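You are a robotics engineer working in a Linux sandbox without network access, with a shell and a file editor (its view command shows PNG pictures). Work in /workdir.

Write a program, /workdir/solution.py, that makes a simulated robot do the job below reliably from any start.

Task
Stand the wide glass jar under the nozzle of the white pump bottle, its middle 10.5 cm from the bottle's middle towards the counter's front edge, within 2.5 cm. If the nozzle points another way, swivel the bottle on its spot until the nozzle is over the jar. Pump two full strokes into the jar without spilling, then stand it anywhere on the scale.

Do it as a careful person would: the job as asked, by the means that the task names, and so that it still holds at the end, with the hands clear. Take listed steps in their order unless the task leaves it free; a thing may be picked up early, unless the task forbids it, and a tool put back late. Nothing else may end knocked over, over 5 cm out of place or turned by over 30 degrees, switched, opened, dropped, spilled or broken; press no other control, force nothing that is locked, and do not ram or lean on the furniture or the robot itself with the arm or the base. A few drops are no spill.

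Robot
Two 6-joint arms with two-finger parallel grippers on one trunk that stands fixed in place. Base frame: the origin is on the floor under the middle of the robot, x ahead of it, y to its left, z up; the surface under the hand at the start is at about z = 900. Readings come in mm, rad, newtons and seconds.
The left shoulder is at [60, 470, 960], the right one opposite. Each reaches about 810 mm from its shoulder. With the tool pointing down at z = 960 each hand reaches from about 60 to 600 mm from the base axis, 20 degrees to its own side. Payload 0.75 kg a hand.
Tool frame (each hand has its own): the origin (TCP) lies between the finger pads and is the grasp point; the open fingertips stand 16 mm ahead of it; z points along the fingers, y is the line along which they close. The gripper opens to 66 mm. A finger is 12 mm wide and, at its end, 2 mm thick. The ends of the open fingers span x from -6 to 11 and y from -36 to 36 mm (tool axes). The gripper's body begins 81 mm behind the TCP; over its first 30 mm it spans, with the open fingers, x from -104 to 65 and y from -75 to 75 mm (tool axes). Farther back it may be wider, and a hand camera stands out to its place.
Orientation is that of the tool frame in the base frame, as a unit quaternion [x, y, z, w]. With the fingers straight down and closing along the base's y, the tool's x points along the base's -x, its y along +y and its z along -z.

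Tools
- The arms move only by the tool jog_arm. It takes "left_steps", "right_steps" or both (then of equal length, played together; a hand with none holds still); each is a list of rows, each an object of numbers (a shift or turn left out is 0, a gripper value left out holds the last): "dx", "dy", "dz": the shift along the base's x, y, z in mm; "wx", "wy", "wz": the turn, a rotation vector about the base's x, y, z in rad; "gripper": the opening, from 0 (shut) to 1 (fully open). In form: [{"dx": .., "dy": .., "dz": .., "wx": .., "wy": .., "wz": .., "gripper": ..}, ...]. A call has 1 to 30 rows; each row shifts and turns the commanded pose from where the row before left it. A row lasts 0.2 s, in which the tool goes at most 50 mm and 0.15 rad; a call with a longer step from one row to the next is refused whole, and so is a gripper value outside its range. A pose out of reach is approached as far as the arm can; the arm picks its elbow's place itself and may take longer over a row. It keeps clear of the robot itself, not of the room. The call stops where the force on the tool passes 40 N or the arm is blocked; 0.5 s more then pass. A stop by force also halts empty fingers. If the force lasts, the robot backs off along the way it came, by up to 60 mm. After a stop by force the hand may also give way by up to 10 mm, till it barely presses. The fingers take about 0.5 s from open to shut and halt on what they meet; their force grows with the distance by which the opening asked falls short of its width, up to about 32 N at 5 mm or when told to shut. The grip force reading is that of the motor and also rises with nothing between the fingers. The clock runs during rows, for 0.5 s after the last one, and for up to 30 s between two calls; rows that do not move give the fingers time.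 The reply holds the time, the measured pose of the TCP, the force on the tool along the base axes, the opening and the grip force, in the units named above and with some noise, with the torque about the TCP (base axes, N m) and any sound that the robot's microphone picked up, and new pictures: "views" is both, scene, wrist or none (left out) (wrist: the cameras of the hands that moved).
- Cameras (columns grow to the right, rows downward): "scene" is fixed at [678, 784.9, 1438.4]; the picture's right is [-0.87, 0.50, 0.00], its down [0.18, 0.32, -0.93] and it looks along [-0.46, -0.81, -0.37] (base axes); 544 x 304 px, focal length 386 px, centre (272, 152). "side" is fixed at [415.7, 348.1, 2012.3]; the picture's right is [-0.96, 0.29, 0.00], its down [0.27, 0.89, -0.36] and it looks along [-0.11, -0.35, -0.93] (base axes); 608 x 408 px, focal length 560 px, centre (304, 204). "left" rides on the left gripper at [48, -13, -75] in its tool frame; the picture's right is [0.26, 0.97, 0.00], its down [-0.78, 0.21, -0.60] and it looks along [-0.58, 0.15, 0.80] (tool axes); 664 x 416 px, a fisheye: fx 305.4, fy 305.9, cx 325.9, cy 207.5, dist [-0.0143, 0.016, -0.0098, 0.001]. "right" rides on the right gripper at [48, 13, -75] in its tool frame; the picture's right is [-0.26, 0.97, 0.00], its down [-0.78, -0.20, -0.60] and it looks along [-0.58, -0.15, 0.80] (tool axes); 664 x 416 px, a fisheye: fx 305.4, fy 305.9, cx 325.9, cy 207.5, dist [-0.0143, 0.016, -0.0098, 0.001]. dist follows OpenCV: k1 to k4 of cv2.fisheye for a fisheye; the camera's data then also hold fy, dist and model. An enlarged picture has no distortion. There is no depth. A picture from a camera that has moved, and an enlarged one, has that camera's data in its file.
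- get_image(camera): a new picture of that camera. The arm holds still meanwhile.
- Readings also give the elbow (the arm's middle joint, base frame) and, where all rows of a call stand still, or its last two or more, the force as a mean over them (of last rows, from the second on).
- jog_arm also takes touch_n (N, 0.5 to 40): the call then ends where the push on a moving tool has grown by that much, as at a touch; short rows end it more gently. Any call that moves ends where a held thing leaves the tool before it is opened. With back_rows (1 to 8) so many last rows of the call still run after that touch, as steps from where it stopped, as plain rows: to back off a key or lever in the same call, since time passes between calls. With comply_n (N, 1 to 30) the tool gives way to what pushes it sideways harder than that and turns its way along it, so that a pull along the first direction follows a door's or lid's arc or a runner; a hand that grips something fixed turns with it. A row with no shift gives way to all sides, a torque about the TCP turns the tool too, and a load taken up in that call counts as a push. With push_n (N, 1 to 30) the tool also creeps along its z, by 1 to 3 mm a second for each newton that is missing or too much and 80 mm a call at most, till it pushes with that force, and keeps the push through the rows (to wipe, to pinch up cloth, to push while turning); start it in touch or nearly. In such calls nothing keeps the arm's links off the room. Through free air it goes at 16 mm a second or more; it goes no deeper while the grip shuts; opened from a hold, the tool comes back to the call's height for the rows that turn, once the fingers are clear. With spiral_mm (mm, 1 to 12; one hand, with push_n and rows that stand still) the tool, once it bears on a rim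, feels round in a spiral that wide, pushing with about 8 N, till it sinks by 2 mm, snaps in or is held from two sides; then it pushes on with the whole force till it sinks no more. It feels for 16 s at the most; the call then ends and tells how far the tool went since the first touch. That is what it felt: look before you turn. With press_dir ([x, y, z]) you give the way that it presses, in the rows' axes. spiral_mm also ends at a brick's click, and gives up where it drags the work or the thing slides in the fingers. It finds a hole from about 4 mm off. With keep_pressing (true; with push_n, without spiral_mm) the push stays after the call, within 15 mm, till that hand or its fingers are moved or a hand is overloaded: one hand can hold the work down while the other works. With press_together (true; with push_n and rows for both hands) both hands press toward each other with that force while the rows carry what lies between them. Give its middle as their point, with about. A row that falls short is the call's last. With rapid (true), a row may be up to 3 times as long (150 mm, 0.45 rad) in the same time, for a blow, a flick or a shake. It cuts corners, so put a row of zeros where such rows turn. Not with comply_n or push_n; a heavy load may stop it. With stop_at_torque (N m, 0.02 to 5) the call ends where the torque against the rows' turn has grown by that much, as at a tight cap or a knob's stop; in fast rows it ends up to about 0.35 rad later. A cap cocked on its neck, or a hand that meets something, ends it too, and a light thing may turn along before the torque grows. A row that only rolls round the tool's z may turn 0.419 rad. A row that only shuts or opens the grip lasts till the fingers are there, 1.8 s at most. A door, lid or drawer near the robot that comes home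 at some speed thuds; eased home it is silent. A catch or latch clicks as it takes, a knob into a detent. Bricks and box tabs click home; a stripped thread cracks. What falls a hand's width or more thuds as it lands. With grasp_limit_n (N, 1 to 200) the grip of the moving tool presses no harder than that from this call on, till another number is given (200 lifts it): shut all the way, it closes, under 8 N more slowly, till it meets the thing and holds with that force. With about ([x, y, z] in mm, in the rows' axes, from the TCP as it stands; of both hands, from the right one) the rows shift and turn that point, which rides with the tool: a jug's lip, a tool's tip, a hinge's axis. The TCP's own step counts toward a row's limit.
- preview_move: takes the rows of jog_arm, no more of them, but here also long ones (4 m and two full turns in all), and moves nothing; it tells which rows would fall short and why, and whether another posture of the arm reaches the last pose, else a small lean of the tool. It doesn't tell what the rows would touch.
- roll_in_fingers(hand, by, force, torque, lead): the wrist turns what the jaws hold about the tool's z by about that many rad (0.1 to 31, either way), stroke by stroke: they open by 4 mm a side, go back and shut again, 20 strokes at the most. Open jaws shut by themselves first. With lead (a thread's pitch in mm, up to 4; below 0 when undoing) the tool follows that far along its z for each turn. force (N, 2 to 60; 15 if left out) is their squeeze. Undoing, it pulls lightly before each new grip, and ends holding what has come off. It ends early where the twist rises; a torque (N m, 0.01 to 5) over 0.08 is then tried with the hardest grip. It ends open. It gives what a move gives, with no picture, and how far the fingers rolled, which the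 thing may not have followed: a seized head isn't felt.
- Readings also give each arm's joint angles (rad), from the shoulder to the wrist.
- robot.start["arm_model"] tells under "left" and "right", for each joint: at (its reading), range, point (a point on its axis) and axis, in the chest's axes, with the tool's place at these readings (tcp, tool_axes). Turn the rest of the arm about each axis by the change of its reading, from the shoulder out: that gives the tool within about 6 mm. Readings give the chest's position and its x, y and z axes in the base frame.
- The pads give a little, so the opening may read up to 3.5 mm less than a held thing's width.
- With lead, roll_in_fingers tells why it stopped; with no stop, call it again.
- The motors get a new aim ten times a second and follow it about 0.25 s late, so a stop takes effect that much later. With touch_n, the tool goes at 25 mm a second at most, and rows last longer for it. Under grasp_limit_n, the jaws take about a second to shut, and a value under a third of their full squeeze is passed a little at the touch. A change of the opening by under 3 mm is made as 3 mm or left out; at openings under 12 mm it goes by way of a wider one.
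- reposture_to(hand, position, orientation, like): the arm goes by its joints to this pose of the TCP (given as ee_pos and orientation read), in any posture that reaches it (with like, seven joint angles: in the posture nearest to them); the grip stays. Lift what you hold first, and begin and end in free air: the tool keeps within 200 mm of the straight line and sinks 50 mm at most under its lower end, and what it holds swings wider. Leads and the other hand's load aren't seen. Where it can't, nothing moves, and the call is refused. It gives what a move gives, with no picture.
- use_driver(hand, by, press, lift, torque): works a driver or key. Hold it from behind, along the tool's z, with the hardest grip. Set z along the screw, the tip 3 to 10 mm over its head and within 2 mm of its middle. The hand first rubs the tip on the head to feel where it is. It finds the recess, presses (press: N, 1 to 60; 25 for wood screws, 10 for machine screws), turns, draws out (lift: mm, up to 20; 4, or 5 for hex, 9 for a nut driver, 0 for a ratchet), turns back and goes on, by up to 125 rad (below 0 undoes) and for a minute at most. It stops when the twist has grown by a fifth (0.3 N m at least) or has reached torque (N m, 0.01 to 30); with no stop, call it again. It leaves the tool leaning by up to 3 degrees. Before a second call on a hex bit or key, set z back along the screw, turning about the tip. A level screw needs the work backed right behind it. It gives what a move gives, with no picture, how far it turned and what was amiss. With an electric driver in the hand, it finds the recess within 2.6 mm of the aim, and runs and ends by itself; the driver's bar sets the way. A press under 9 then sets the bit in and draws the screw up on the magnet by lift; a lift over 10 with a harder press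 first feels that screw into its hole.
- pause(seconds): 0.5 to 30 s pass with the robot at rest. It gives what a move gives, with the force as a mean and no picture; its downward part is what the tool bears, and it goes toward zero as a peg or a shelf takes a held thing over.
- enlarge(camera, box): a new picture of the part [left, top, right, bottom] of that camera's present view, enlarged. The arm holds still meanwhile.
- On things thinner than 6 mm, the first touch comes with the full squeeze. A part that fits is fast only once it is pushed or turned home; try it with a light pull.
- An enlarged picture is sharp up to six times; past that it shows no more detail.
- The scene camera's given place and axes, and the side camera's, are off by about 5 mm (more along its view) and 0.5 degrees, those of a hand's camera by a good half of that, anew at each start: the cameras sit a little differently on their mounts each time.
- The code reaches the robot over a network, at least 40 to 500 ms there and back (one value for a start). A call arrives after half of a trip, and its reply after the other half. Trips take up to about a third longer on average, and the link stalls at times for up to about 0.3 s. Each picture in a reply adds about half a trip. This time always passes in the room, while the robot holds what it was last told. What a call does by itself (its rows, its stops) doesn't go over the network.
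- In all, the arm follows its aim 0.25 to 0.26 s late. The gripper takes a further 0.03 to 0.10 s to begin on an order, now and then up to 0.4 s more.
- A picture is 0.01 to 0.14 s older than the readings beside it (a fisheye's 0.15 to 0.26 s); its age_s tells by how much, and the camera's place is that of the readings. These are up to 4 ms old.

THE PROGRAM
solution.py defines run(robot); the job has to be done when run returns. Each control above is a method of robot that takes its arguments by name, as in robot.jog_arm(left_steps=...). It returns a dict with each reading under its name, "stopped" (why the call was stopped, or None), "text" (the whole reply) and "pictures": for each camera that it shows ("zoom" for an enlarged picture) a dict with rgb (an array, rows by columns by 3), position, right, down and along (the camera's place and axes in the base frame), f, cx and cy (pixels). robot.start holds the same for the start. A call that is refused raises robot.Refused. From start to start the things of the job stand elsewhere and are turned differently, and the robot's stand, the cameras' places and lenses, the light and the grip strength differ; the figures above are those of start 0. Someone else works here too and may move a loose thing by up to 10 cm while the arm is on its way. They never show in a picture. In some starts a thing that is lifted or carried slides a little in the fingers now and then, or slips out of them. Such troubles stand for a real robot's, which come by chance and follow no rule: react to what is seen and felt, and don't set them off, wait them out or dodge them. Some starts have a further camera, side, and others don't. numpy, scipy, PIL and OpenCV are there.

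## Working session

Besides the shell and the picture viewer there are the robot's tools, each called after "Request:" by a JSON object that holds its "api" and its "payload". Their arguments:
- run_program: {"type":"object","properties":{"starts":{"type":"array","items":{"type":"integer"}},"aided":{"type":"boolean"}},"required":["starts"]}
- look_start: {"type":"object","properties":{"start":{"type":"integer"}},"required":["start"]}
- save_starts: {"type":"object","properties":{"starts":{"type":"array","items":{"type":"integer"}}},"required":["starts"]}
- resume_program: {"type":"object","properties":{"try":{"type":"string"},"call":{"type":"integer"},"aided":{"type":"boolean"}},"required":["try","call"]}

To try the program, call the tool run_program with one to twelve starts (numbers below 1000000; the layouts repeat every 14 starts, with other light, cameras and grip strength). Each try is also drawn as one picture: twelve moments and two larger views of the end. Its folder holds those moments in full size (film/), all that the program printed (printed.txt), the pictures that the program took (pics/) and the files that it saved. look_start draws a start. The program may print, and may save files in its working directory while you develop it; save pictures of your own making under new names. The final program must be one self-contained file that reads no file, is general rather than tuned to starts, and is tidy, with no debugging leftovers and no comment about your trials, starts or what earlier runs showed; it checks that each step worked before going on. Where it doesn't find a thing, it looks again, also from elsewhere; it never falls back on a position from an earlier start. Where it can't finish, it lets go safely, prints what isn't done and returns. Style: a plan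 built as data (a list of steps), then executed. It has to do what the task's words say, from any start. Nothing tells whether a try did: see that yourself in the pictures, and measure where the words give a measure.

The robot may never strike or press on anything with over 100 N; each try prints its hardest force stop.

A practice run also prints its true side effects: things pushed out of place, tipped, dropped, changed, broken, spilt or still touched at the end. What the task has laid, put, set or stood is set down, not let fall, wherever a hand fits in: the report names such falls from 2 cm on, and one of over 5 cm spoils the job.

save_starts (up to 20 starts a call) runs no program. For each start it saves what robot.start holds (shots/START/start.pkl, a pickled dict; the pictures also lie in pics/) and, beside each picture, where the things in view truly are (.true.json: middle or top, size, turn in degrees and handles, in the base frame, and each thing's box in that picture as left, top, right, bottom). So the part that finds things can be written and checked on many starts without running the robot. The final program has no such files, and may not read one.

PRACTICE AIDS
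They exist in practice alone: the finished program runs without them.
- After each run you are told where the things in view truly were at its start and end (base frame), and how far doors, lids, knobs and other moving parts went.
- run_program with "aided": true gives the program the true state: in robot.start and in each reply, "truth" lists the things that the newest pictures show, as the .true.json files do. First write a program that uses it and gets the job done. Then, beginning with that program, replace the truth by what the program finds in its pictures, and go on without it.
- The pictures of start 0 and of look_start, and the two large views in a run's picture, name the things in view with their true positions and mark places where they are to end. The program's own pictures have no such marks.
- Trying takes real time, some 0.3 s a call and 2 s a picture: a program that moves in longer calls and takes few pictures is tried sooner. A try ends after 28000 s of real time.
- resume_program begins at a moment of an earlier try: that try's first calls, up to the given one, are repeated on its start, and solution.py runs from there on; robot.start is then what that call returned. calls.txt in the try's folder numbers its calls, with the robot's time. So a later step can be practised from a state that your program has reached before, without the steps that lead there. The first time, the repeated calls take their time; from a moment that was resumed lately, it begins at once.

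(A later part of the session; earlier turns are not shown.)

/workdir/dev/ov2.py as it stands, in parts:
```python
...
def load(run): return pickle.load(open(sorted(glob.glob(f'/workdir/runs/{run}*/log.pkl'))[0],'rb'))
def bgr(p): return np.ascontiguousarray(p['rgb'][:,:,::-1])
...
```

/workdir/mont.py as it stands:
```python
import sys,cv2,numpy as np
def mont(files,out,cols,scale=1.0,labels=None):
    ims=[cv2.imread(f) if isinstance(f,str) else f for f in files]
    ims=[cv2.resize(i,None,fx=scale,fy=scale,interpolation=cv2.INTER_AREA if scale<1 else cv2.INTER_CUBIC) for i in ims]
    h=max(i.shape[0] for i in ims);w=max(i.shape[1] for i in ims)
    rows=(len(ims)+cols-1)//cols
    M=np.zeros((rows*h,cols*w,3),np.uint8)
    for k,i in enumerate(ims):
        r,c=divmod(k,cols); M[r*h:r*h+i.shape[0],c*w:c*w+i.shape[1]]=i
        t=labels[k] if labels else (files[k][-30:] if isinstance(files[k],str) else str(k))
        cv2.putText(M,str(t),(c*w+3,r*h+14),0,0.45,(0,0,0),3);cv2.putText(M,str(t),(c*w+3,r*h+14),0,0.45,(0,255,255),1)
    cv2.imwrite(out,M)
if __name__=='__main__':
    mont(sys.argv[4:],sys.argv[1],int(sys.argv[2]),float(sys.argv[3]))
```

```bash
cd /workdir; ls; ls runs; cat src/a.py
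```

```text
dev
mont.py
pics
runs
shots
solution.py
src
start0
summ.py
v
004_start2
005_start3
006_start2
007_start3
008_start5
009_start11
009_start4
010_start11
010_start6
import cv2
import numpy as np
from scipy import ndimage
from scipy.spatial.transform import Rotation

UP = np.array([0.0, 0.0, 1.0])
COUNTER_Z = 900.0
LIGHT, WARMTH, GREEN, SEEN = range(4)


def unit(v):
    return v / (np.linalg.norm(v, axis=-1, keepdims=True) + 1e-9)


class View:
    def __init__(self, picture, hidden=()):
        self.picture = picture
        self.eye = np.array(picture["position"], float)
        self.axes = np.column_stack([picture[k] for k in ("right", "down", "along")])
        self.fisheye = picture.get("model") == "fisheye"
        r, g, b = np.moveaxis(np.log(picture["rgb"].astype(np.float32) + 8), 2, 0)
        seen = np.ones(g.shape, np.float32)
        if self.fisheye:
            rows, cols = np.indices(g.shape)
            seen[np.hypot(cols - picture["cx"], rows - picture["cy"]) > 1.06 * picture["f"]] = 0
        for solid in hidden:
            cv2.fillConvexPoly(seen, cv2.convexHull(self.pixels(solid).astype(np.int32)), 0)
        light = (r + g + b) / 3
        self.bright = np.percentile(light[seen > 0], 80)
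        self.cues = np.dstack([light - self.bright, r - b, 1.5 * g - r - 0.5 * b, seen]).astype(np.float32)
        self.blurred = {}

    def pixels(self, points):
        p = self.picture
        x, y, z = np.moveaxis(((points - self.eye) @ self.axes).astype(np.float32), -1, 0)
        if self.fisheye:
            off = np.hypot(x, y) + 1e-6
            angle = np.minimum(np.arctan2(off, z), 1.5)
            gain = angle * np.polyval([*p["dist"][::-1], 1], angle ** 2) / off
        else:
            gain = 1 / np.maximum(z, 1)
        return np.stack([p["cx"] - 0.5 + p["f"] * gain * x, p["cy"] - 0.5 + p.get("fy", p["f"]) * gain * y], -1).astype(np.float32)

    def pixel_size(self, point):
        return np.linalg.norm(point - self.eye) / self.picture["f"]

    def sample(self, points, blur):
        blur = round(max(0.6, blur), 1)
        if blur not in self.blurred:
            self.blurred[blur] = cv2.GaussianBlur(self.cues, (0, 0), blur)
        return cv2.remap(self.blurred[blur], self.pixels(points), None, cv2.INTER_LINEAR)


class Turned:
    """Outline of a solid of revolution with a profile of (radius, height) corners."""

    def __init__(self, profile, spacing=9.0):
        corners = np.array(profile, float)
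        along = np.diff(corners, axis=0)
        lengths = np.linalg.norm(along, axis=1)
        normals = unit(along[:, ::-1] * [1, -1])
        flanks, rings = [], []
        for start, step, length, normal in zip(corners, along, lengths, normals):
            n = int(np.ceil(length / spacing))
            if normal[0] > 0.1:
                flanks += [[*(start + step * (i + 0.5) / n), *normal, length / n, side] for i in range(n) for side in (-1, 1)]
        for corner, before, after in zip(corners[1:], normals, normals[1:]):
            n = int(np.ceil(2 * np.pi * corner[0] / spacing))
            if before[0] * after[1] > before[1] * after[0]:
                rings += [[*corner, *before, *after, 2 * np.pi * corner[0] / n, 2 * np.pi * i / n] for i in range(n)]
        self.flanks, self.rings = np.array(flanks).T, np.array(rings).T

    def outline(self, eyes):
        """Points, outward normals and apparent lengths, for eyes (n, 3) in the solid's own frame."""
        far, high = np.hypot(eyes[:, :1], eyes[:, 1:2]) + 1e-6, eyes[:, 2:]
        r, z, nr, nz, length, side = self.flanks
        cos = (nr * r + nz * (z - high)) / (nr * far)
        flank = r, z, nr, nz, side * np.arccos(np.clip(cos, -1, 1)), length * (abs(cos) < 1), -nz, 0, nr
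        r, z, nr, nz, mr, mz, length, turn = self.rings
        out, up = far * np.cos(turn) - r, high - z
        a, b = nr * out + nz * up, mr * out + mz * up
        ring = r, z, abs(b) * nr + abs(a) * mr, abs(b) * nz + abs(a) * mz, turn, length * (a * b < 0), 0, 1, 0
        r, z, nr, nz, turn, length, tr, tt, tz = (np.hstack(pair) for pair in zip(np.broadcast_arrays(*flank), np.broadcast_arrays(*ring)))
        keep = length.any(axis=0)
        r, z, nr, nz, turn, length, tr, tt, tz = (v[:, keep] for v in (r, z, nr, nz, turn, length, tr, tt, tz))
        turn = turn + np.arctan2(eyes[:, 1:2], eyes[:, :1])
        c, s = np.cos(turn), np.sin(turn)
        points = np.stack([r * c, r * s, z], -1)
        tangents = np.stack([tr * c - tt * s, tr * s + tt * c, tz], -1)
        across = np.cross(tangents, unit(points - eyes[:, None]))
        normals = unit(across) * np.sign(np.sum(across * np.stack([nr * c, nr * s, nz], -1), -1, keepdims=True))
        return points, normals, length * np.linalg.norm(across, axis=-1)


def jar_evidence(inside, outside):
    step = inside - outside
    glassy = (abs(step[..., LIGHT] + 0.2) < 0.55) & (abs(step[..., WARMTH]) < 0.4) & (inside[..., LIGHT] > -1.4)
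    return glassy * (0.55 * np.tanh(step[..., GREEN] / 0.03) - 0.45 * np.tanh(step[..., LIGHT] / 0.12))


def bottle_evidence(inside, outside):
    step = inside - outside
    white = np.clip((0.6 - inside[..., WARMTH]) / 0.2, 0, 1) * (inside[..., LIGHT] > -1.0)
    return white * np.tanh(np.hypot(np.minimum(step[..., WARMTH], 0) / 0.35, step[..., LIGHT] / 0.4)) - 0.3 * (1 - white)


class Model:
    def __init__(self, shape, evidence, centre):
        self.shape, self.evidence, self.centre = shape, evidence, np.array([0, 0, centre])

    def frames(self, poses):
        turns = Rotation.from_rotvec(poses[:, 3:] * [1, 1, 0]) * Rotation.from_rotvec(poses[:, 3:] * UP)
        axes = turns.as_matrix()
        return poses[:, :3] + self.centre - axes @ self.centre, axes

    def outline(self, view, poses):
        feet, axes = self.frames(poses)
        points, normals, weights = self.shape.outline(np.einsum("ni,nij->nj", view.eye - feet, axes))
        return feet[:, None] + points @ axes.transpose(0, 2, 1), normals @ axes.transpose(0, 2, 1), weights

    def score(self, view, poses, slack):
        if len(poses) > 2000:
            return np.concatenate([self.score(view, part, slack) for part in np.array_split(poses, len(poses) // 2000 + 1)])
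        points, normals, weights = self.outline(view, poses)
        pixel = view.pixel_size(poses[:, :3].mean(0) + self.centre)
        reach = max(slack, 1.3 * pixel)
        inside, outside = (view.sample(points + side * reach * normals, 0.5 * reach / pixel) for side in (-1, 1))
        seen = weights * (np.minimum(inside[..., SEEN], outside[..., SEEN]) > 0.9)
        return np.sum(seen * self.evidence(inside, outside), 1) / (0.65 * seen.sum(1) + 0.35 * weights.sum(1) + 1e-6)


JAR = Model(Turned([(0, 1), (41.5, 1), (42, 91), (38, 102), (38, 115), (35.5, 115), (35.5, 102)]), jar_evidence, 115)
BOTTLE = Model(Turned([(0, 0), (47, 0), (47, 132), (41, 146), (16, 170), (16, 183), (5, 183), (5, 210), (15.5, 210), (15.5, 221), (12, 226), (0, 226)]), bottle_evidence, 113)


def refine(score, guess, spread, slacks, prior=None, count=250):
    """Cross-entropy search for the pose with the best score."""
    noise = np.random.default_rng(0)
    best, free = np.array(guess, float), np.flatnonzero(spread)
    cov = np.diag(np.array(spread, float)[free] ** 2)
    for slack in slacks:
        poses = np.tile(best, (count, 1))
        poses[1:, free] += noise.multivariate_normal(np.zeros(len(free)), cov, count - 1)
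        merit = score(poses, slack) - (prior(poses) if prior else 0)
        elite = poses[np.argsort(-merit)[:count // 10]]
        best = elite[:count // 25].mean(0)
        off = (elite - best)[:, free]
        cov = 0.25 * cov + 0.9 * off.T @ off / len(off)
    return best, score(best[None], slacks[-1])[0]


FINGER_EDGE = np.array([[16.4, 15, -20], [8.4, 0.3, 16.5], [-1.9, 0.1, 16.5], [-15.4, 4, -20]])
FINGER_PARTS = [[(8.5, 0, 16.5), (-2, 0, 16.5), (-16, 4, -20), (22, 4, -20), (17, 15, -20), (-12, 15, -20)],
                [(-16, 4, -20), (22, 4, -20), (22, 20, -25), (-16, 20, -25), (-27, 6, -46), (30, 6, -46), (30, 26, -46), (-27, 26, -46)],
                [(-27, 6, -46), (30, 6, -46), (30, 26, -46), (-27, 26, -46), (-20, 7, -70), (20, 7, -70), (20, 27, -70), (-20, 27, -70)]]


def finger(points, side, width):
    return (np.array(points, float) + [0, width / 2, 0]) * [1, side, 1]


def mount_error(view, place, axes, width):
    """How far the fingers appear from where the hand camera's data put them, in tool axes."""
    share = (np.arange(8)[:, None, None] + 0.5) / 8
    corners = [finger(FINGER_EDGE, side, width) for side in (-1, 1)]
    points = np.vstack([(c[:-1] + share * np.diff(c, axis=0)).reshape(-1, 3) for c in corners])
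    along = np.vstack([np.tile(np.diff(c, axis=0), (8, 1)) * side for c, side in zip(corners, (-1, 1))])
    outward = unit(np.cross(along, (view.eye - place) @ axes - points))

    def score(shifts, slack):
        inside, outside = (view.sample(place + (points + shifts[:, None] + side * slack * outward) @ axes.T, 1.7 * slack)[..., LIGHT]
                           for side in (-1, 1))
        return np.tanh((np.exp(outside) - np.exp(inside)) / 0.6).mean(1)

    return refine(score, np.zeros(3), [3, 3, 3], [3, 2, 1.5, 1, 1, 0.7, 0.5, 0.5])
```

```bash
cd /workdir; cat src/b.py; cat dev/harness.py; cat dev/e4.py
```

```text
class Trouble(Exception):
    """A step did not go as it should."""


def tool_axes(heading, pitch):
    """The tool's axes when it points along heading, tipped down by pitch (rad), and closes level."""
    return Rotation.from_euler("ZY", [heading, np.pi / 2 + pitch]).as_matrix()


def level(heading):
    return np.array([np.cos(heading), np.sin(heading), 0.0])


def bearing(v):
    return np.arctan2(v[1], v[0])


class Arm:
    """One arm. Its joints are soft, so every move starts from the measured pose and is corrected by it."""

    def __init__(self, robot, name, side):
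        self.robot, self.name = robot, name
        self.shoulder = np.array([60.0, 470.0 * side, 960.0])
        self.read(robot.start)
        self.mount, _ = mount_error(View(robot.start["pictures"][name]), self.place, self.axes, self.width)

    def read(self, reply):
        self.place = np.array(reply[f"{self.name}_ee_pos"], float)
        self.axes = Rotation.from_quat(reply[f"{self.name}_orientation"]).as_matrix()
        self.force = np.array(reply[f"{self.name}_contact_force"], float)
        self.width = reply[f"{self.name}_width"]

    def jog(self, rows, **options):
        for first in range(0, len(rows), 30):
            reply = self.robot.jog_arm(**{f"{self.name}_steps": rows[first:first + 30]}, **options)
            self.read(reply)
            if reply["stopped"]:
                raise Trouble(f"the {self.name} arm was stopped: {reply['stopped']}")

    def shift(self, by, pace, turn=(0, 0, 0)):
        count = int(max(np.linalg.norm(by), 300 * np.linalg.norm(turn)) / pace) + 1
        self.jog([dict(zip(("dx", "dy", "dz", "wx", "wy", "wz"), (np.r_[by, turn] / count).tolist()))] * count)

    def go(self, place, axes, pace, within, leg=1000):
        legs = int(np.linalg.norm(place - self.place) / leg) + 1
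        start, first = self.place, Rotation.from_matrix(self.axes)
        turn = (Rotation.from_matrix(axes) * first.inv()).as_rotvec()
        for done in range(1, legs + 4):
            share = min(done / legs, 1)
            aim = Rotation.from_rotvec(share * turn) * first * Rotation.from_matrix(self.axes).inv()
            self.shift(start + share * (place - start) - self.place, pace, aim.as_rotvec())
            if share == 1 and np.linalg.norm(place - self.place) < within:
                break

    def grip(self, width):
        self.jog([{"gripper": width / 66}] + [{"dz": 0}] * 3)

    def view(self):
        picture = dict(self.robot.get_image(camera=self.name)["pictures"][self.name])
        picture["position"] = picture["position"] - self.axes @ self.mount
        return View(picture, [self.place + finger(part, side, self.width) @ self.axes.T for part in FINGER_PARTS for side in (-1, 1)])


def fit_near(M,v,foot,wide,tilt=5):
    g=np.arange(-wide,wide+1,5.); X=np.stack(np.meshgrid(g,g,np.arange(-15,16,5.)),-1).reshape(-1,3)+foot
    G=np.hstack([X,0*X]); sc=M.score(v,G,4); best=G[np.argmax(sc)]
    prior=lambda P:0.006*(((P[:,3:5]/np.radians(tilt))**2).sum(1)+((P[:,2]-foot[2])/12)**2)
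    return refine(lambda P,sl:M.score(v,P,sl),best,[5,5,5,np.radians(tilt),np.radians(tilt),0],[4,4,3,3,2,2,2,1.5,1.5,1,1,1,1],prior)


import pickle as _pickle, time as _time
class Spy:
    """dev only: records every call"""
    def __init__(s,robot):
        s._r=robot; s.start=robot.start; s.Refused=robot.Refused; s.log=[('start',{},robot.start)]; s.tag=''; s.T={}
        s._truth(robot.start)
    def _truth(s,r):
        for t in r.get('truth') or []: s.T[t['name']]=t
    def __getattr__(s,n):
        f=getattr(s._r,n)
        def call(**k):
            r=f(**k); s.log.append((s.tag+':'+n,k,r)); s._truth(r); return r
        return call
    def save(s): _pickle.dump(s.log,open('log.pkl','wb'))
    def jar(s):
        j=s.T['rinsing jar']; return np.array(j['centre']),j.get('tilt')
np.set_printoptions(suppress=True,precision=1,linewidth=200)
HEAD=Model(Turned([(44,138),(41,146),(16,170),(16,183),(5,183),(5,210),(15.5,210),(15.5,221),(12,226),(0,226)],4),lambda i,o:np.tanh(np.hypot((i-o)[...,WARMTH]/0.2,(i-o)[...,LIGHT]/0.15))*(i[...,LIGHT]>-1.2),215)
def run(robot):
    r=Spy(robot)
    try: main(r)
    finally: r.save()
def main(r):
    L=Arm(r,'left',1); R_=Arm(r,'right',-1); print('mount',L.mount,R_.mount)
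    def jar(): return np.array(r.T['rinsing jar']['centre'])-[0,0,57]
    def bottle(): return np.array([*r.T['pouring medium pump']['handles'][0][:2],900])
    def pan(): return np.array(r.T['kitchen scale pan']['top'])
    def lookout(a,t):
        r.tag='look'; hd=bearing(t-a.shoulder); reach=np.clip(np.linalg.norm((t-a.shoulder)[:2])-230,200,370)
        a.go(a.shoulder*[1,1,0]+reach*level(hd)+1250*UP,tool_axes(hd,np.radians(66)),35,40)
        if a.width<60: a.grip(66)
    def survey(tag,fixed=True):
        r.tag=tag; L.view(); R_.view()
        if fixed: r.get_image(camera='side'); r.get_image(camera='scene')
        print(tag,'jar',jar(),r.jar()[1],'bottle',bottle())
    def pose(a,foot,side,pitch,lean=np.eye(3)):
        rim=foot+115*UP; hd=bearing(rim-a.shoulder)+side*np.arcsin(36.5/np.linalg.norm((rim-a.shoulder)[:2]))
        f=level(hd); A=Rotation.from_rotvec(side*np.radians(14)*f).as_matrix()@tool_axes(hd,np.radians(pitch))
        return rim+lean@(side*36.5*np.cross(UP,f)+4*UP-5*f),lean@A,f
    def carry(a,w,side,goal,tag):
        pitch=45
        for k in range(4):
            J0=jar(); j=np.r_[J0,0,0,0]; ok=True; lean=np.eye(3)
            for name,up,back in(('mid',60,125),('near',35,10),('in',0,0)):
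                r.tag=tag+name; p,A,f=pose(a,j[:3],side,pitch,lean); a.go(p+up*UP-back*f,A,30 if up>50 else 15 if up else 6,10 if up else 2.5,1000 if up else 20)
                if up>50: a.grip(40)
                v=a.view()
                if np.linalg.norm(jar()-J0)>15: ok=False; print('moved',J0,jar()); break
                n,sc=fit_near(JAR,v,j[:3],15); print('  fit',name,round(sc,2),n[:3]-jar(),np.degrees(n[3:5]),'hand-want',a.place-pose(a,n[:3],side,pitch)[0])
                if up and np.linalg.norm(n[:3]-jar())<28: j=n; lean=Rotation.from_rotvec(j[3:]).as_matrix()
            if ok: break
            a.shift(60*UP,10)
        a.grip(0); z0=a.place[2]; bias=j[:3]-J0; print('  shut',a.width,r.jar())
        G=goal()+bias; rise=G[2]-j[2]; h=(max(rise,0)+15)*UP
        try:
            r.tag=tag+'lift'; a.go(a.place+15*UP,A,6,5); print('  lift',a.width,r.jar())
            via=(G if rise<5 else j[:3])*[1,1,0]+j[2]*UP+[-45,0,0]
            r.tag=tag+'via'; p,A,f=pose(a,via,side,pitch,lean); a.go(p+h,A,12,8,60); w.view(); print('  via',a.width,r.jar())
            r.tag=tag+'over'; p,A,f=pose(a,G*[1,1,0]+j[2]*UP,side,pitch,lean); a.go(p+h,A,12,5,60); w.view(); print('  over',a.width,r.jar(),goal())
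            r.tag=tag+'down'; z0+=rise; a.shift((z0-a.place[2]-6)*UP,4); zs=[a.place[2]-z0]
            for i in range(5):
                z=a.place[2]; a.shift(-6*UP,3); zs.append(a.place[2]-z0)
                if z-a.place[2]<2: break
            print('  z',np.array(zs),r.jar()); a.shift(8*UP,8)
        except Trouble as e: print('TROUBLE',e,a.width,r.jar()); a.grip(40); a.go(a.place+40*UP,a.axes,8,8); a.shift(-80*f+30*UP,20); return False
        a.grip(40); a.go(a.place+40*UP,A,8,8); print('  up',r.jar(),goal()); a.shift(-80*f+30*UP,20); return True
    mid=np.array([430.,0,900])
    lookout(L,mid); lookout(R_,mid); survey('first')
    front=lambda:bottle()-[105,0,0]
    for k in range(4):
        carry(R_,L,1,front,'A'); lookout(R_,front()); survey('placed',k==0)
        if np.linalg.norm(jar()-front())<18: break
    B=bottle(); hd=bearing(B-L.shoulder); f=level(hd); A=tool_axes(hd,np.radians(18)); b=np.r_[B,0,0,0]
    L.grip(8); tcp=lambda:b[:3]+(226+13)*UP-6*f
    for name,up,back in(('far',-5,150),('near',22,60),('over',18,0)):
        r.tag='P'+name; L.go(tcp()+up*UP-back*f,A,25 if back>100 else 10,8); v=L.view()
        g=np.arange(-24,25,4.); X=np.stack(np.meshgrid(g,g,g[2:-2]),-1).reshape(-1,3)+b[:3]; G=np.hstack([X,0*X]); sg=12 if back>100 else 5
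        prior=lambda P:0.008*((((P[:,:3]-b[:3])/sg)**2).sum(1)+((P[:,3:5]/np.radians(3))**2).sum(1))
        n,sc=refine(lambda P,sl:HEAD.score(v,P,sl),G[np.argmax(HEAD.score(v,G,3)-prior(G))],[3,3,3,.03,.03,0],[3,2,2,1.5,1.5,1,1,1,1,1],prior)
        print('  head',name,round(sc,2),n[:3]-B,np.degrees(n[3:5]))
        if np.linalg.norm(n[:3]-B)<30: b=n
    p=tcp(); across=np.cross(UP,f)
    for stroke in range(2):
        r.tag='Phover'
        for i in range(2):
            e=(p-L.place)@across
            if abs(e)>2: L.shift(e*across,5)
        r.tag='Pwatch'; R_.view()
        if np.linalg.norm(jar()-front())>22: print('JAR MOVED'); break
        top=L.place.copy(); r.tag='Ppress'; S=np.zeros(3); W=np.zeros(3); zs=[]
        try:
            for i in range(18):
                share=np.clip(L.force@f/15,0,1); arm=top+S-L.shoulder; turn=share*10/(arm@f)*across; sh=np.cross(turn,arm)-(1-share)*10*UP
                L.shift(sh,5,turn); S+=sh; W+=turn; zs.append(L.place[2]); P=r.T['pouring medium pump']
                print(f'   press {-S[2]:4.0f} share {share:.1f} z {L.place[2]-p[2]:5.1f} r {(L.place-p)@f:5.1f} pitch {-np.degrees(np.arcsin(L.axes[2,2])):4.1f} F {L.force@f:5.1f} {L.force[2]:5.1f} |{np.linalg.norm(L.force):.0f}| now',P['now'],'head',round((np.array(P['handles'][0])-B)@f,1))
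                if np.linalg.norm(L.force)>36 or (i>3 and zs[-4]-zs[-1]<1.5 and L.place[2]-p[2]<-12): break
        except Trouble as e: print('TROUBLE',e,L.place-p,r.T['pouring medium pump']['now']); S=L.place-top; W*=0
        r.tag='Pdown'; L.view()
        r.tag='Pup'; L.shift(-S,8,-W); print('   up',L.place-top,r.T['pouring medium pump']['now'],bottle()); r.pause(seconds=1.5)
    r.tag='Pback'; L.shift(-110*f+40*UP,20); lookout(L,front()); survey('pumped',False)
    for k in range(4):
        lookout(R_,pan()); ok=carry(L,R_,-1,pan,'B'); lookout(L,pan()); survey('final',k==0)
        if ok: break
```

```bash
cd /workdir; cat dev/ov2.py; cat dev/ov.py; cat dev/t7.py; ls dev; cat shots/0/pics/000_side.true.json | head -150
```

```text
import sys,glob,pickle; sys.path.insert(0,'/workdir'); sys.path.insert(0,'/workdir/dev')
import numpy as np, cv2
from mont import mont
def load(run): return pickle.load(open(sorted(glob.glob(f'/workdir/runs/{run}*/log.pkl'))[0],'rb'))
def bgr(p): return np.ascontiguousarray(p['rgb'][:,:,::-1])
if __name__=='__main__':
    a=sys.argv; L=load(a[1]); ims=[];lab=[]
    for i,(tag,k,r) in enumerate(L):
        for c in a[2].split(','):
            if c in r['pictures'] and i>0: ims.append(bgr(r['pictures'][c])); lab.append(f'{len(ims)-1} #{i} {tag.split(":")[0]} {c}')
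    print(len(ims))
    if len(a)>6: sel=eval(a[6]); ims=[ims[i] for i in sel]; lab=[lab[i] for i in sel]
    mont(ims,a[3],int(a[4]),float(a[5]),lab)
import sys; sys.path.insert(0,'/workdir'); sys.path.insert(0,'/workdir/dev')
from xlib import *
from mont import mont
def circ(c,r,z,n=60):
    a=np.linspace(0,2*np.pi,n); return np.stack([c[0]+r*np.cos(a),c[1]+r*np.sin(a),np.full(n,z)],-1)
def draw(im,p,P,col=(0,255,0)):
    for u in proj(p,P):
        if np.all(np.abs(u)<5000): cv2.circle(im,(int(round(u[0]-.5)),int(round(u[1]-.5))),1,col,-1)
def bgr(p): return np.ascontiguousarray(p['rgb'][:,:,::-1])
def drawfit(im,v,M,pose,col=(0,255,0)):
    P,N,W=M.outline(v,pose[None])
    for u in v.pixels(P[0][W[0]>0]):
        if np.all(np.abs(u)<5000): cv2.circle(im,(int(round(u[0])),int(round(u[1]))),1,col,-1)
def shade(v):
    im=bgr(v.picture).copy(); im[v.cues[...,3]<.5]=im[v.cues[...,3]<.5]//2+np.array([60,0,0],np.uint8); return im
from ov import *
from vis import *
import os,json,time
S=sorted(int(x) for x in os.listdir('shots'))
def truth(s):
    T={t['name']:t for t in json.load(open(f'shots/{s}/pics/000_scene.true.json'))['things']}
    return np.array(T['rinsing jar']['centre'][:2]),np.array(T['pouring medium pump']['handles'][0][:2]),np.array(T['kitchen scale']['centre'][:2])
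xs,ys=np.meshgrid(np.arange(200,760,7.),np.arange(-420,420,7.)); G=np.zeros((xs.size,6)); G[:,0]=xs.ravel();G[:,1]=ys.ravel();G[:,2]=900
if __name__=='__main__':
  for s in S[:int(sys.argv[1])]:
    d=pickle.load(open(f'shots/{s}/start.pkl','rb')); J,B,_=truth(s); line=f'{s:3d}'
    t=time.time()
    for name,M,C in (('J',JAR,J),('B',BOTTLE,B)):
        for c in('scene','side'):
            v=View(d['pictures'][c]); sc=M.score(v,G,4); dist=np.hypot(*(G[:,:2]-C).T)
            i=np.argmax(np.where(dist<35,sc,-9)); k=np.argmax(np.where(dist>60,sc,-9))
            p,f=refine(lambda P,sl:M.score(v,P,sl),G[i],[5,5,0,0,0,0],[3,2,2,1],count=100)
            line+=f' | {name}{c} {sc[i]:.2f}/{sc[k]:.2f} {f:.2f} e({p[0]-C[0]:4.0f},{p[1]-C[1]:4.0f})'
    print(line,round(time.time()-t,1))
e1.py
e2.py
e3.py
e4.py
harness.py
ov.py
ov2.py
p1.py
p2.py
sheet.py
t1.py
t2.py
t3.py
t4.py
t5.py
t6.py
t7.py
t8.py
t9.py
vis.py
x1.py
x2.py
x3.py
xlib.py
{"time_s": 0.0, "things": [{"name": "rinsing jar", "centre": [291.0, -170.0, 957.0], "size": [84.0, 84.0, 115.0], "yaw": -90.0, "tilt": 0, "foot_top_z": [900.0, 1015.0], "box": [273, 121, 314, 178]}, {"name": "supply counter", "top": [490.0, 0.0, 900.0], "size": [1460.0, 460.0], "yaw": -90.0}, {"name": "pouring medium pump", "centre": [503.0, -13.0, 1114.0], "handles": [[520.0, -13.0, 1126.0]], "moves": "slides", "axis": [0.0, 0.0, -1.0], "now": -0.0, "shut_open": [0.0, 20.0], "box": [179, 205, 246, 232]}, {"name": "kitchen scale pan", "top": [349.0, 200.0, 918.0], "size": [146.0, 140.0], "yaw": -90.0}, {"name": "lid", "centre": [400.0, 451.0, 1041.0], "size": [36.0, 36.0, 21.0], "yaw": -98.0, "tilt": 0, "foot_top_z": [1030.0, 1051.0]}, {"name": "lid", "centre": [390.0, 356.0, 1041.0], "size": [36.0, 36.0, 21.0], "yaw": -67.0, "tilt": 0, "foot_top_z":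 [1030.0, 1051.0]}, {"name": "lid", "centre": [421.0, 576.0, 1041.0], "size": [36.0, 36.0, 21.0], "yaw": -94.0, "tilt": 0, "foot_top_z": [1030.0, 1051.0]}, {"name": "large paint bottle", "centre": [400.0, 451.0, 974.0], "size": [51.0, 51.0, 148.0], "yaw": -98.0, "tilt": 0, "foot_top_z": [900.0, 1048.0]}, {"name": "large paint bottle", "centre": [390.0, 356.0, 974.0], "size": [51.0, 51.0, 148.0], "yaw": -67.0, "tilt": 0, "foot_top_z": [900.0, 1048.0]}, {"name": "large paint bottle", "centre": [421.0, 576.0, 974.0], "size": [51.0, 51.0, 148.0], "yaw": -94.0, "tilt": 0, "foot_top_z": [900.0, 1048.0]}, {"name": "painting rag", "centre": [531.0, -561.0, 901.0], "corners": [[692.0, -697.0, 901.0], [663.0, -396.0, 901.0], [360.0, -419.0, 902.0], [389.0, -721.0, 902.0]], "top_z": 902.0, "own_corners": [[360.0, -419.0, 902.0], [389.0, -721.0, 902.0], [692.0, -697.0, 901.0], [663.0, -396.0, 901.0]], "lies_open": 1.0, "box": [75, 0, 235, 111]}, {"name": "kitchen scale", "centre": [331.0, 200.0, 909.0], "size": [170.0, 220.0, 18.0], "yaw": -90.0, "tilt": 0, "foot_top_z": [900.0, 918.0], "box": [265, 274, 396, 389]}, {"name": "art brush", "centre": [635.0, -319.0, 1026.0], "size": [225.0, 9.0, 10.0], "yaw": -72.0, "tilt": 84, "foot_top_z": [914.0, 1139.0], "box": [85, 80, 117, 129]}, {"name": "art brush", "centre": [645.0, -312.0, 1026.0], "size": [225.0, 9.0, 10.0], "yaw": -40.0, "tilt": 87, "foot_top_z": [914.0, 1139.0], "box": [78, 86, 112, 131]}, {"name": "kitchen scale tare button", "centre": [245.0, 145.0, 919.0], "handles": [[245.0, 145.0, 921.0]], "moves": "slides", "axis": [0.0, 0.0, -1.0], "now": -0.0, "shut_open": [0.0, 2.0], "box": [358, 285, 367, 294]}, {"name": "art brush", "centre": [643.0, -285.0, 1024.0], "size": [225.0, 9.0, 10.0], "yaw": 5.0, "tilt": 95, "foot_top_z":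 [913.0, 1136.0], "box": [75, 106, 110, 131]}]}
```

```bash
cd /workdir; cat runs/010_start6/printed.txt; python3 - <<'E'
import pickle
L=pickle.load(open('runs/010_start6/log.pkl','rb'))
for i,(t,k,r) in enumerate(L):
    if r.get('pictures'): print(i,t,list(r['pictures']),r.get('time'))
print(L[-1][2].keys()); print(L[-1][2]['text'][:1500])
E
```

```text
mount [-1.1 -1.1 -3.2] [-2.6  1.5 -5.4]
first jar [ 295. -118.  900.] 0 bottle [528.  63. 900.]
  fit mid 0.54 [ 5.1  7.3 -2.7] [-2.4 -6.9] hand-want [ -60.3 -112.7   63.4]
  fit near 0.5 [3.2 4.9 2. ] [-2.3 -6.1] hand-want [-3.7 -4.1 26.4]
  fit in 0.42 [0.7 4.7 0.4] [-0.3 -4.6] hand-want [ 3.4  0.5 -1.8]
  shut 3.8 (array([ 298., -124.,  958.]), 1)
  lift 3.8 (array([ 297., -122.,  971.]), 1)
  via 3.8 (array([379.,  62., 970.]), 1)
  over 3.8 (array([422.,  63., 973.]), 2) [423.  63. 900.]
  z [1.4 0.6] (array([424.,  63., 959.]), 2)
  up (array([425.,  63., 957.]), 0) [423.  63. 900.]
placed jar [425.  63. 900.] 0 bottle [528.  63. 900.]
  head far 0.54 [-4.9  2.2 -1.6] [ 3.6 -0.8]
  head near 0.62 [-1.5  1.5  0.4] [ 4.6 -2.6]
  head over 0.53 [ 3.1 -0.1 -0.9] [2.  0.1]
   press   10 share 0.0 z  16.4 r  -3.4 pitch 17.8 F   5.5   6.7 |9| now -0.0 head 0.0
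   press   20 share 0.4 z   8.8 r  -2.8 pitch 17.6 F   4.2   6.7 |8| now -0.0 head 0.0
   press   30 share 0.3 z   0.7 r  -1.5 pitch 17.8 F   4.3   7.9 |9| now 0.8 head 0.0
   press   40 share 0.3 z  -2.8 r  -1.3 pitch 17.2 F   3.8  10.1 |11| now 3.9 head 0.0
   press   50 share 0.3 z  -5.8 r  -0.2 pitch 16.7 F   4.1  12.8 |13| now 6.7 head 0.0
   press   60 share 0.3 z -10.1 r   0.2 pitch 16.0 F   8.4  15.8 |18| now 10.5 head 0.0
   press   70 share 0.6 z -12.2 r   0.1 pitch 15.7 F   6.5  19.8 |21| now 12.4 head 0.0
   press   80 share 0.4 z -16.4 r  -0.5 pitch 15.5 F  10.0  21.7 |24| now 16.6 head 0.0
   press   90 share 0.7 z -17.0 r  -0.4 pitch 15.0 F   1.8  21.9 |22| now 17.3 head 0.0
   press  100 share 0.1 z -19.9 r   1.4 pitch 14.5 F  -3.6  25.3 |26| now 19.3 head 0.0
   press  110 share 0.0 z -21.1 r   1.5 pitch 13.4 F   3.5  30.6 |31| now 20.0 head 0.0
   press  120 share 0.2 z -21.3 r   1.5 pitch 12.6 F  -1.5  33.4 |34| now 20.0 head 0.0
   press  130 share 0.0 z -21.4 r   1.5 pitch 11.5 F  -1.6  37.6 |38| now 20.0 head 0.0
   up [  5.3  -0.8 -13.5] -0.0 [528.  63. 900.]
   press   10 share 0.0 z   4.3 r   0.4 pitch 19.1 F  16.4   6.0 |17| now -0.0 head 0.0
   press   20 share 1.0 z   3.3 r   0.5 pitch 18.7 F   8.2   7.2 |11| now -0.0 head 0.0
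   press   30 share 0.5 z   0.3 r   0.6 pitch 18.7 F   6.0   8.5 |10| now 1.2 head 0.0
   press   40 share 0.4 z  -3.0 r   1.0 pitch 18.0 F   4.7  10.9 |12| now 4.2 head 0.0
   press   50 share 0.3 z  -6.3 r   0.8 pitch 17.8 F   5.4  13.3 |14| now 7.2 head 0.0
   press   60 share 0.4 z  -9.5 r   1.6 pitch 17.3 F   4.6  16.1 |17| now 9.9 head 0.0
   press   70 share 0.3 z -13.4 r   1.5 pitch 16.5 F   5.4  17.3 |18| now 13.4 head 0.0
   press   80 share 0.4 z -14.6 r   2.3 pitch 16.0 F   1.9  20.8 |21| now 14.4 head 0.0
   press   90 share 0.1 z -17.6 r   2.1 pitch 15.5 F   1.2  19.5 |20| now 17.6 head 0.0
   press  100 share 0.1 z -20.3 r   1.8 pitch 14.6 F   8.7  26.8 |28| now 19.8 head 0.0
   press  110 share 0.6 z -20.7 r   1.9 pitch 14.2 F  -5.1  26.9 |27| now 20.0 head 0.0
   press  120 share 0.0 z -20.8 r   1.9 pitch 13.2 F   4.1  34.6 |35| now 20.0 head 0.0
   press  130 share 0.3 z -20.9 r   1.8 pitch 12.2 F   1.9  38.4 |38| now 20.0 head 0.0
   up [ 0.   0.2 -4.5] -0.0 [528.  63. 900.]
pumped jar [425.  63. 900.] 0 bottle [528.  63. 900.]
  fit mid 0.47 [ 0.2 -5.1  3.2] [ 2.  -4.3] hand-want [-80.4 104.   62. ]
  fit near 0.39 [ 3.1 -1.4  1.8] [ 1.7 -3.1] hand-want [-9.3  7.9 24.5]
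  fit in 0.39 [ 10.1 -11.    4.5] [8.3 3.2] hand-want [-6.  10.  -9.1]
  shut 4.1 (array([422.,  69., 958.]), 1)
  lift 3.8 (array([422.,  65., 974.]), 1)
  via 3.8 (array([375.,  67., 993.]), 1)
  over 3.8 (array([355., 252., 997.]), 3) [357. 250. 918.]
  z [5.6 3.1 2.3] (array([356., 250., 978.]), 4)
  up (array([357., 256., 975.]), 0) [357. 250. 918.]
final jar [357. 256. 918.] 0 bottle [528.  63. 900.]
0 start ['scene', 'right', 'left', 'side'] 0.0
3 first:get_image ['left'] None
4 first:get_image ['right'] None
5 first:get_image ['side'] None
6 first:get_image ['scene'] None
9 Amid:get_image ['right'] None
12 Anear:get_image ['right'] None
15 Ain:get_image ['right'] None
24 Avia:get_image ['left'] None
26 Aover:get_image ['left'] None
36 placed:get_image ['left'] None
37 placed:get_image ['right'] None
38 placed:get_image ['side'] None
39 placed:get_image ['scene'] None
42 Pfar:get_image ['left'] None
45 Pnear:get_image ['left'] None
47 Pover:get_image ['left'] None
49 Pwatch:get_image ['right'] None
63 Pdown:get_image ['left'] None
66 Pwatch:get_image ['right'] None
80 Pdown:get_image ['left'] None
86 pumped:get_image ['left'] None
87 pumped:get_image ['right'] None
91 Bmid:get_image ['left'] None
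93 Bnear:get_image ['left'] None
99 Bin:get_image ['left'] None
106 Bvia:get_image ['right'] None
110 Bover:get_image ['right'] None
121 final:get_image ['left'] None
122 final:get_image ['right'] None
123 final:get_image ['side'] None
124 final:get_image ['scene'] None
dict_keys(['stopped', 'text', 'taken', 'truth', 'pictures'])
taken
```

View /workdir/start0/pics/000_side.png

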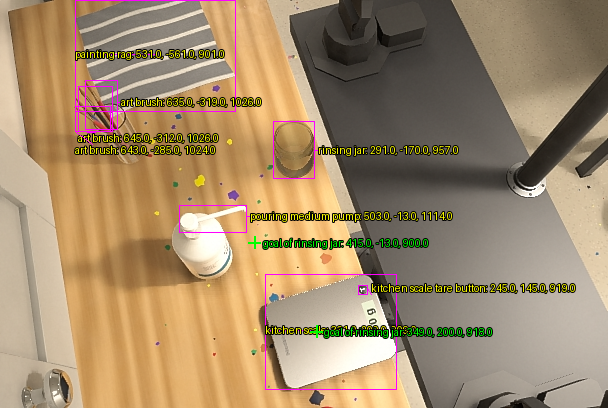

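View /workdir/start0/pics/000_scene.png

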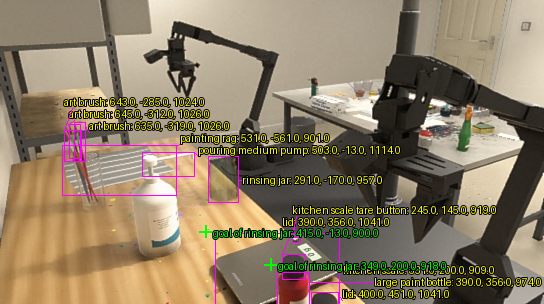

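```bash
cd /workdir; python3 - <<'E'
import sys; sys.path.insert(0,'dev')
from ov2 import *
ims=[];lab=[]
for run in ('010_start6','010_start11'):
    L=load(run)
    for i,(tag,k,r) in enumerate(L):
        if tag.split(':')[0] in('first','final'):
            for c in('left','right'):
                if c in r['pictures']: ims.append(bgr(r['pictures'][c])); lab.append(f'{run} {i} {tag[:6]} {c}')
print(len(ims))
mont(ims[:4]+ims[4:6]+ims[-2:],'v/a.png',2,0.9,lab[:6]+lab[-2:])
E
```

```text
12
```

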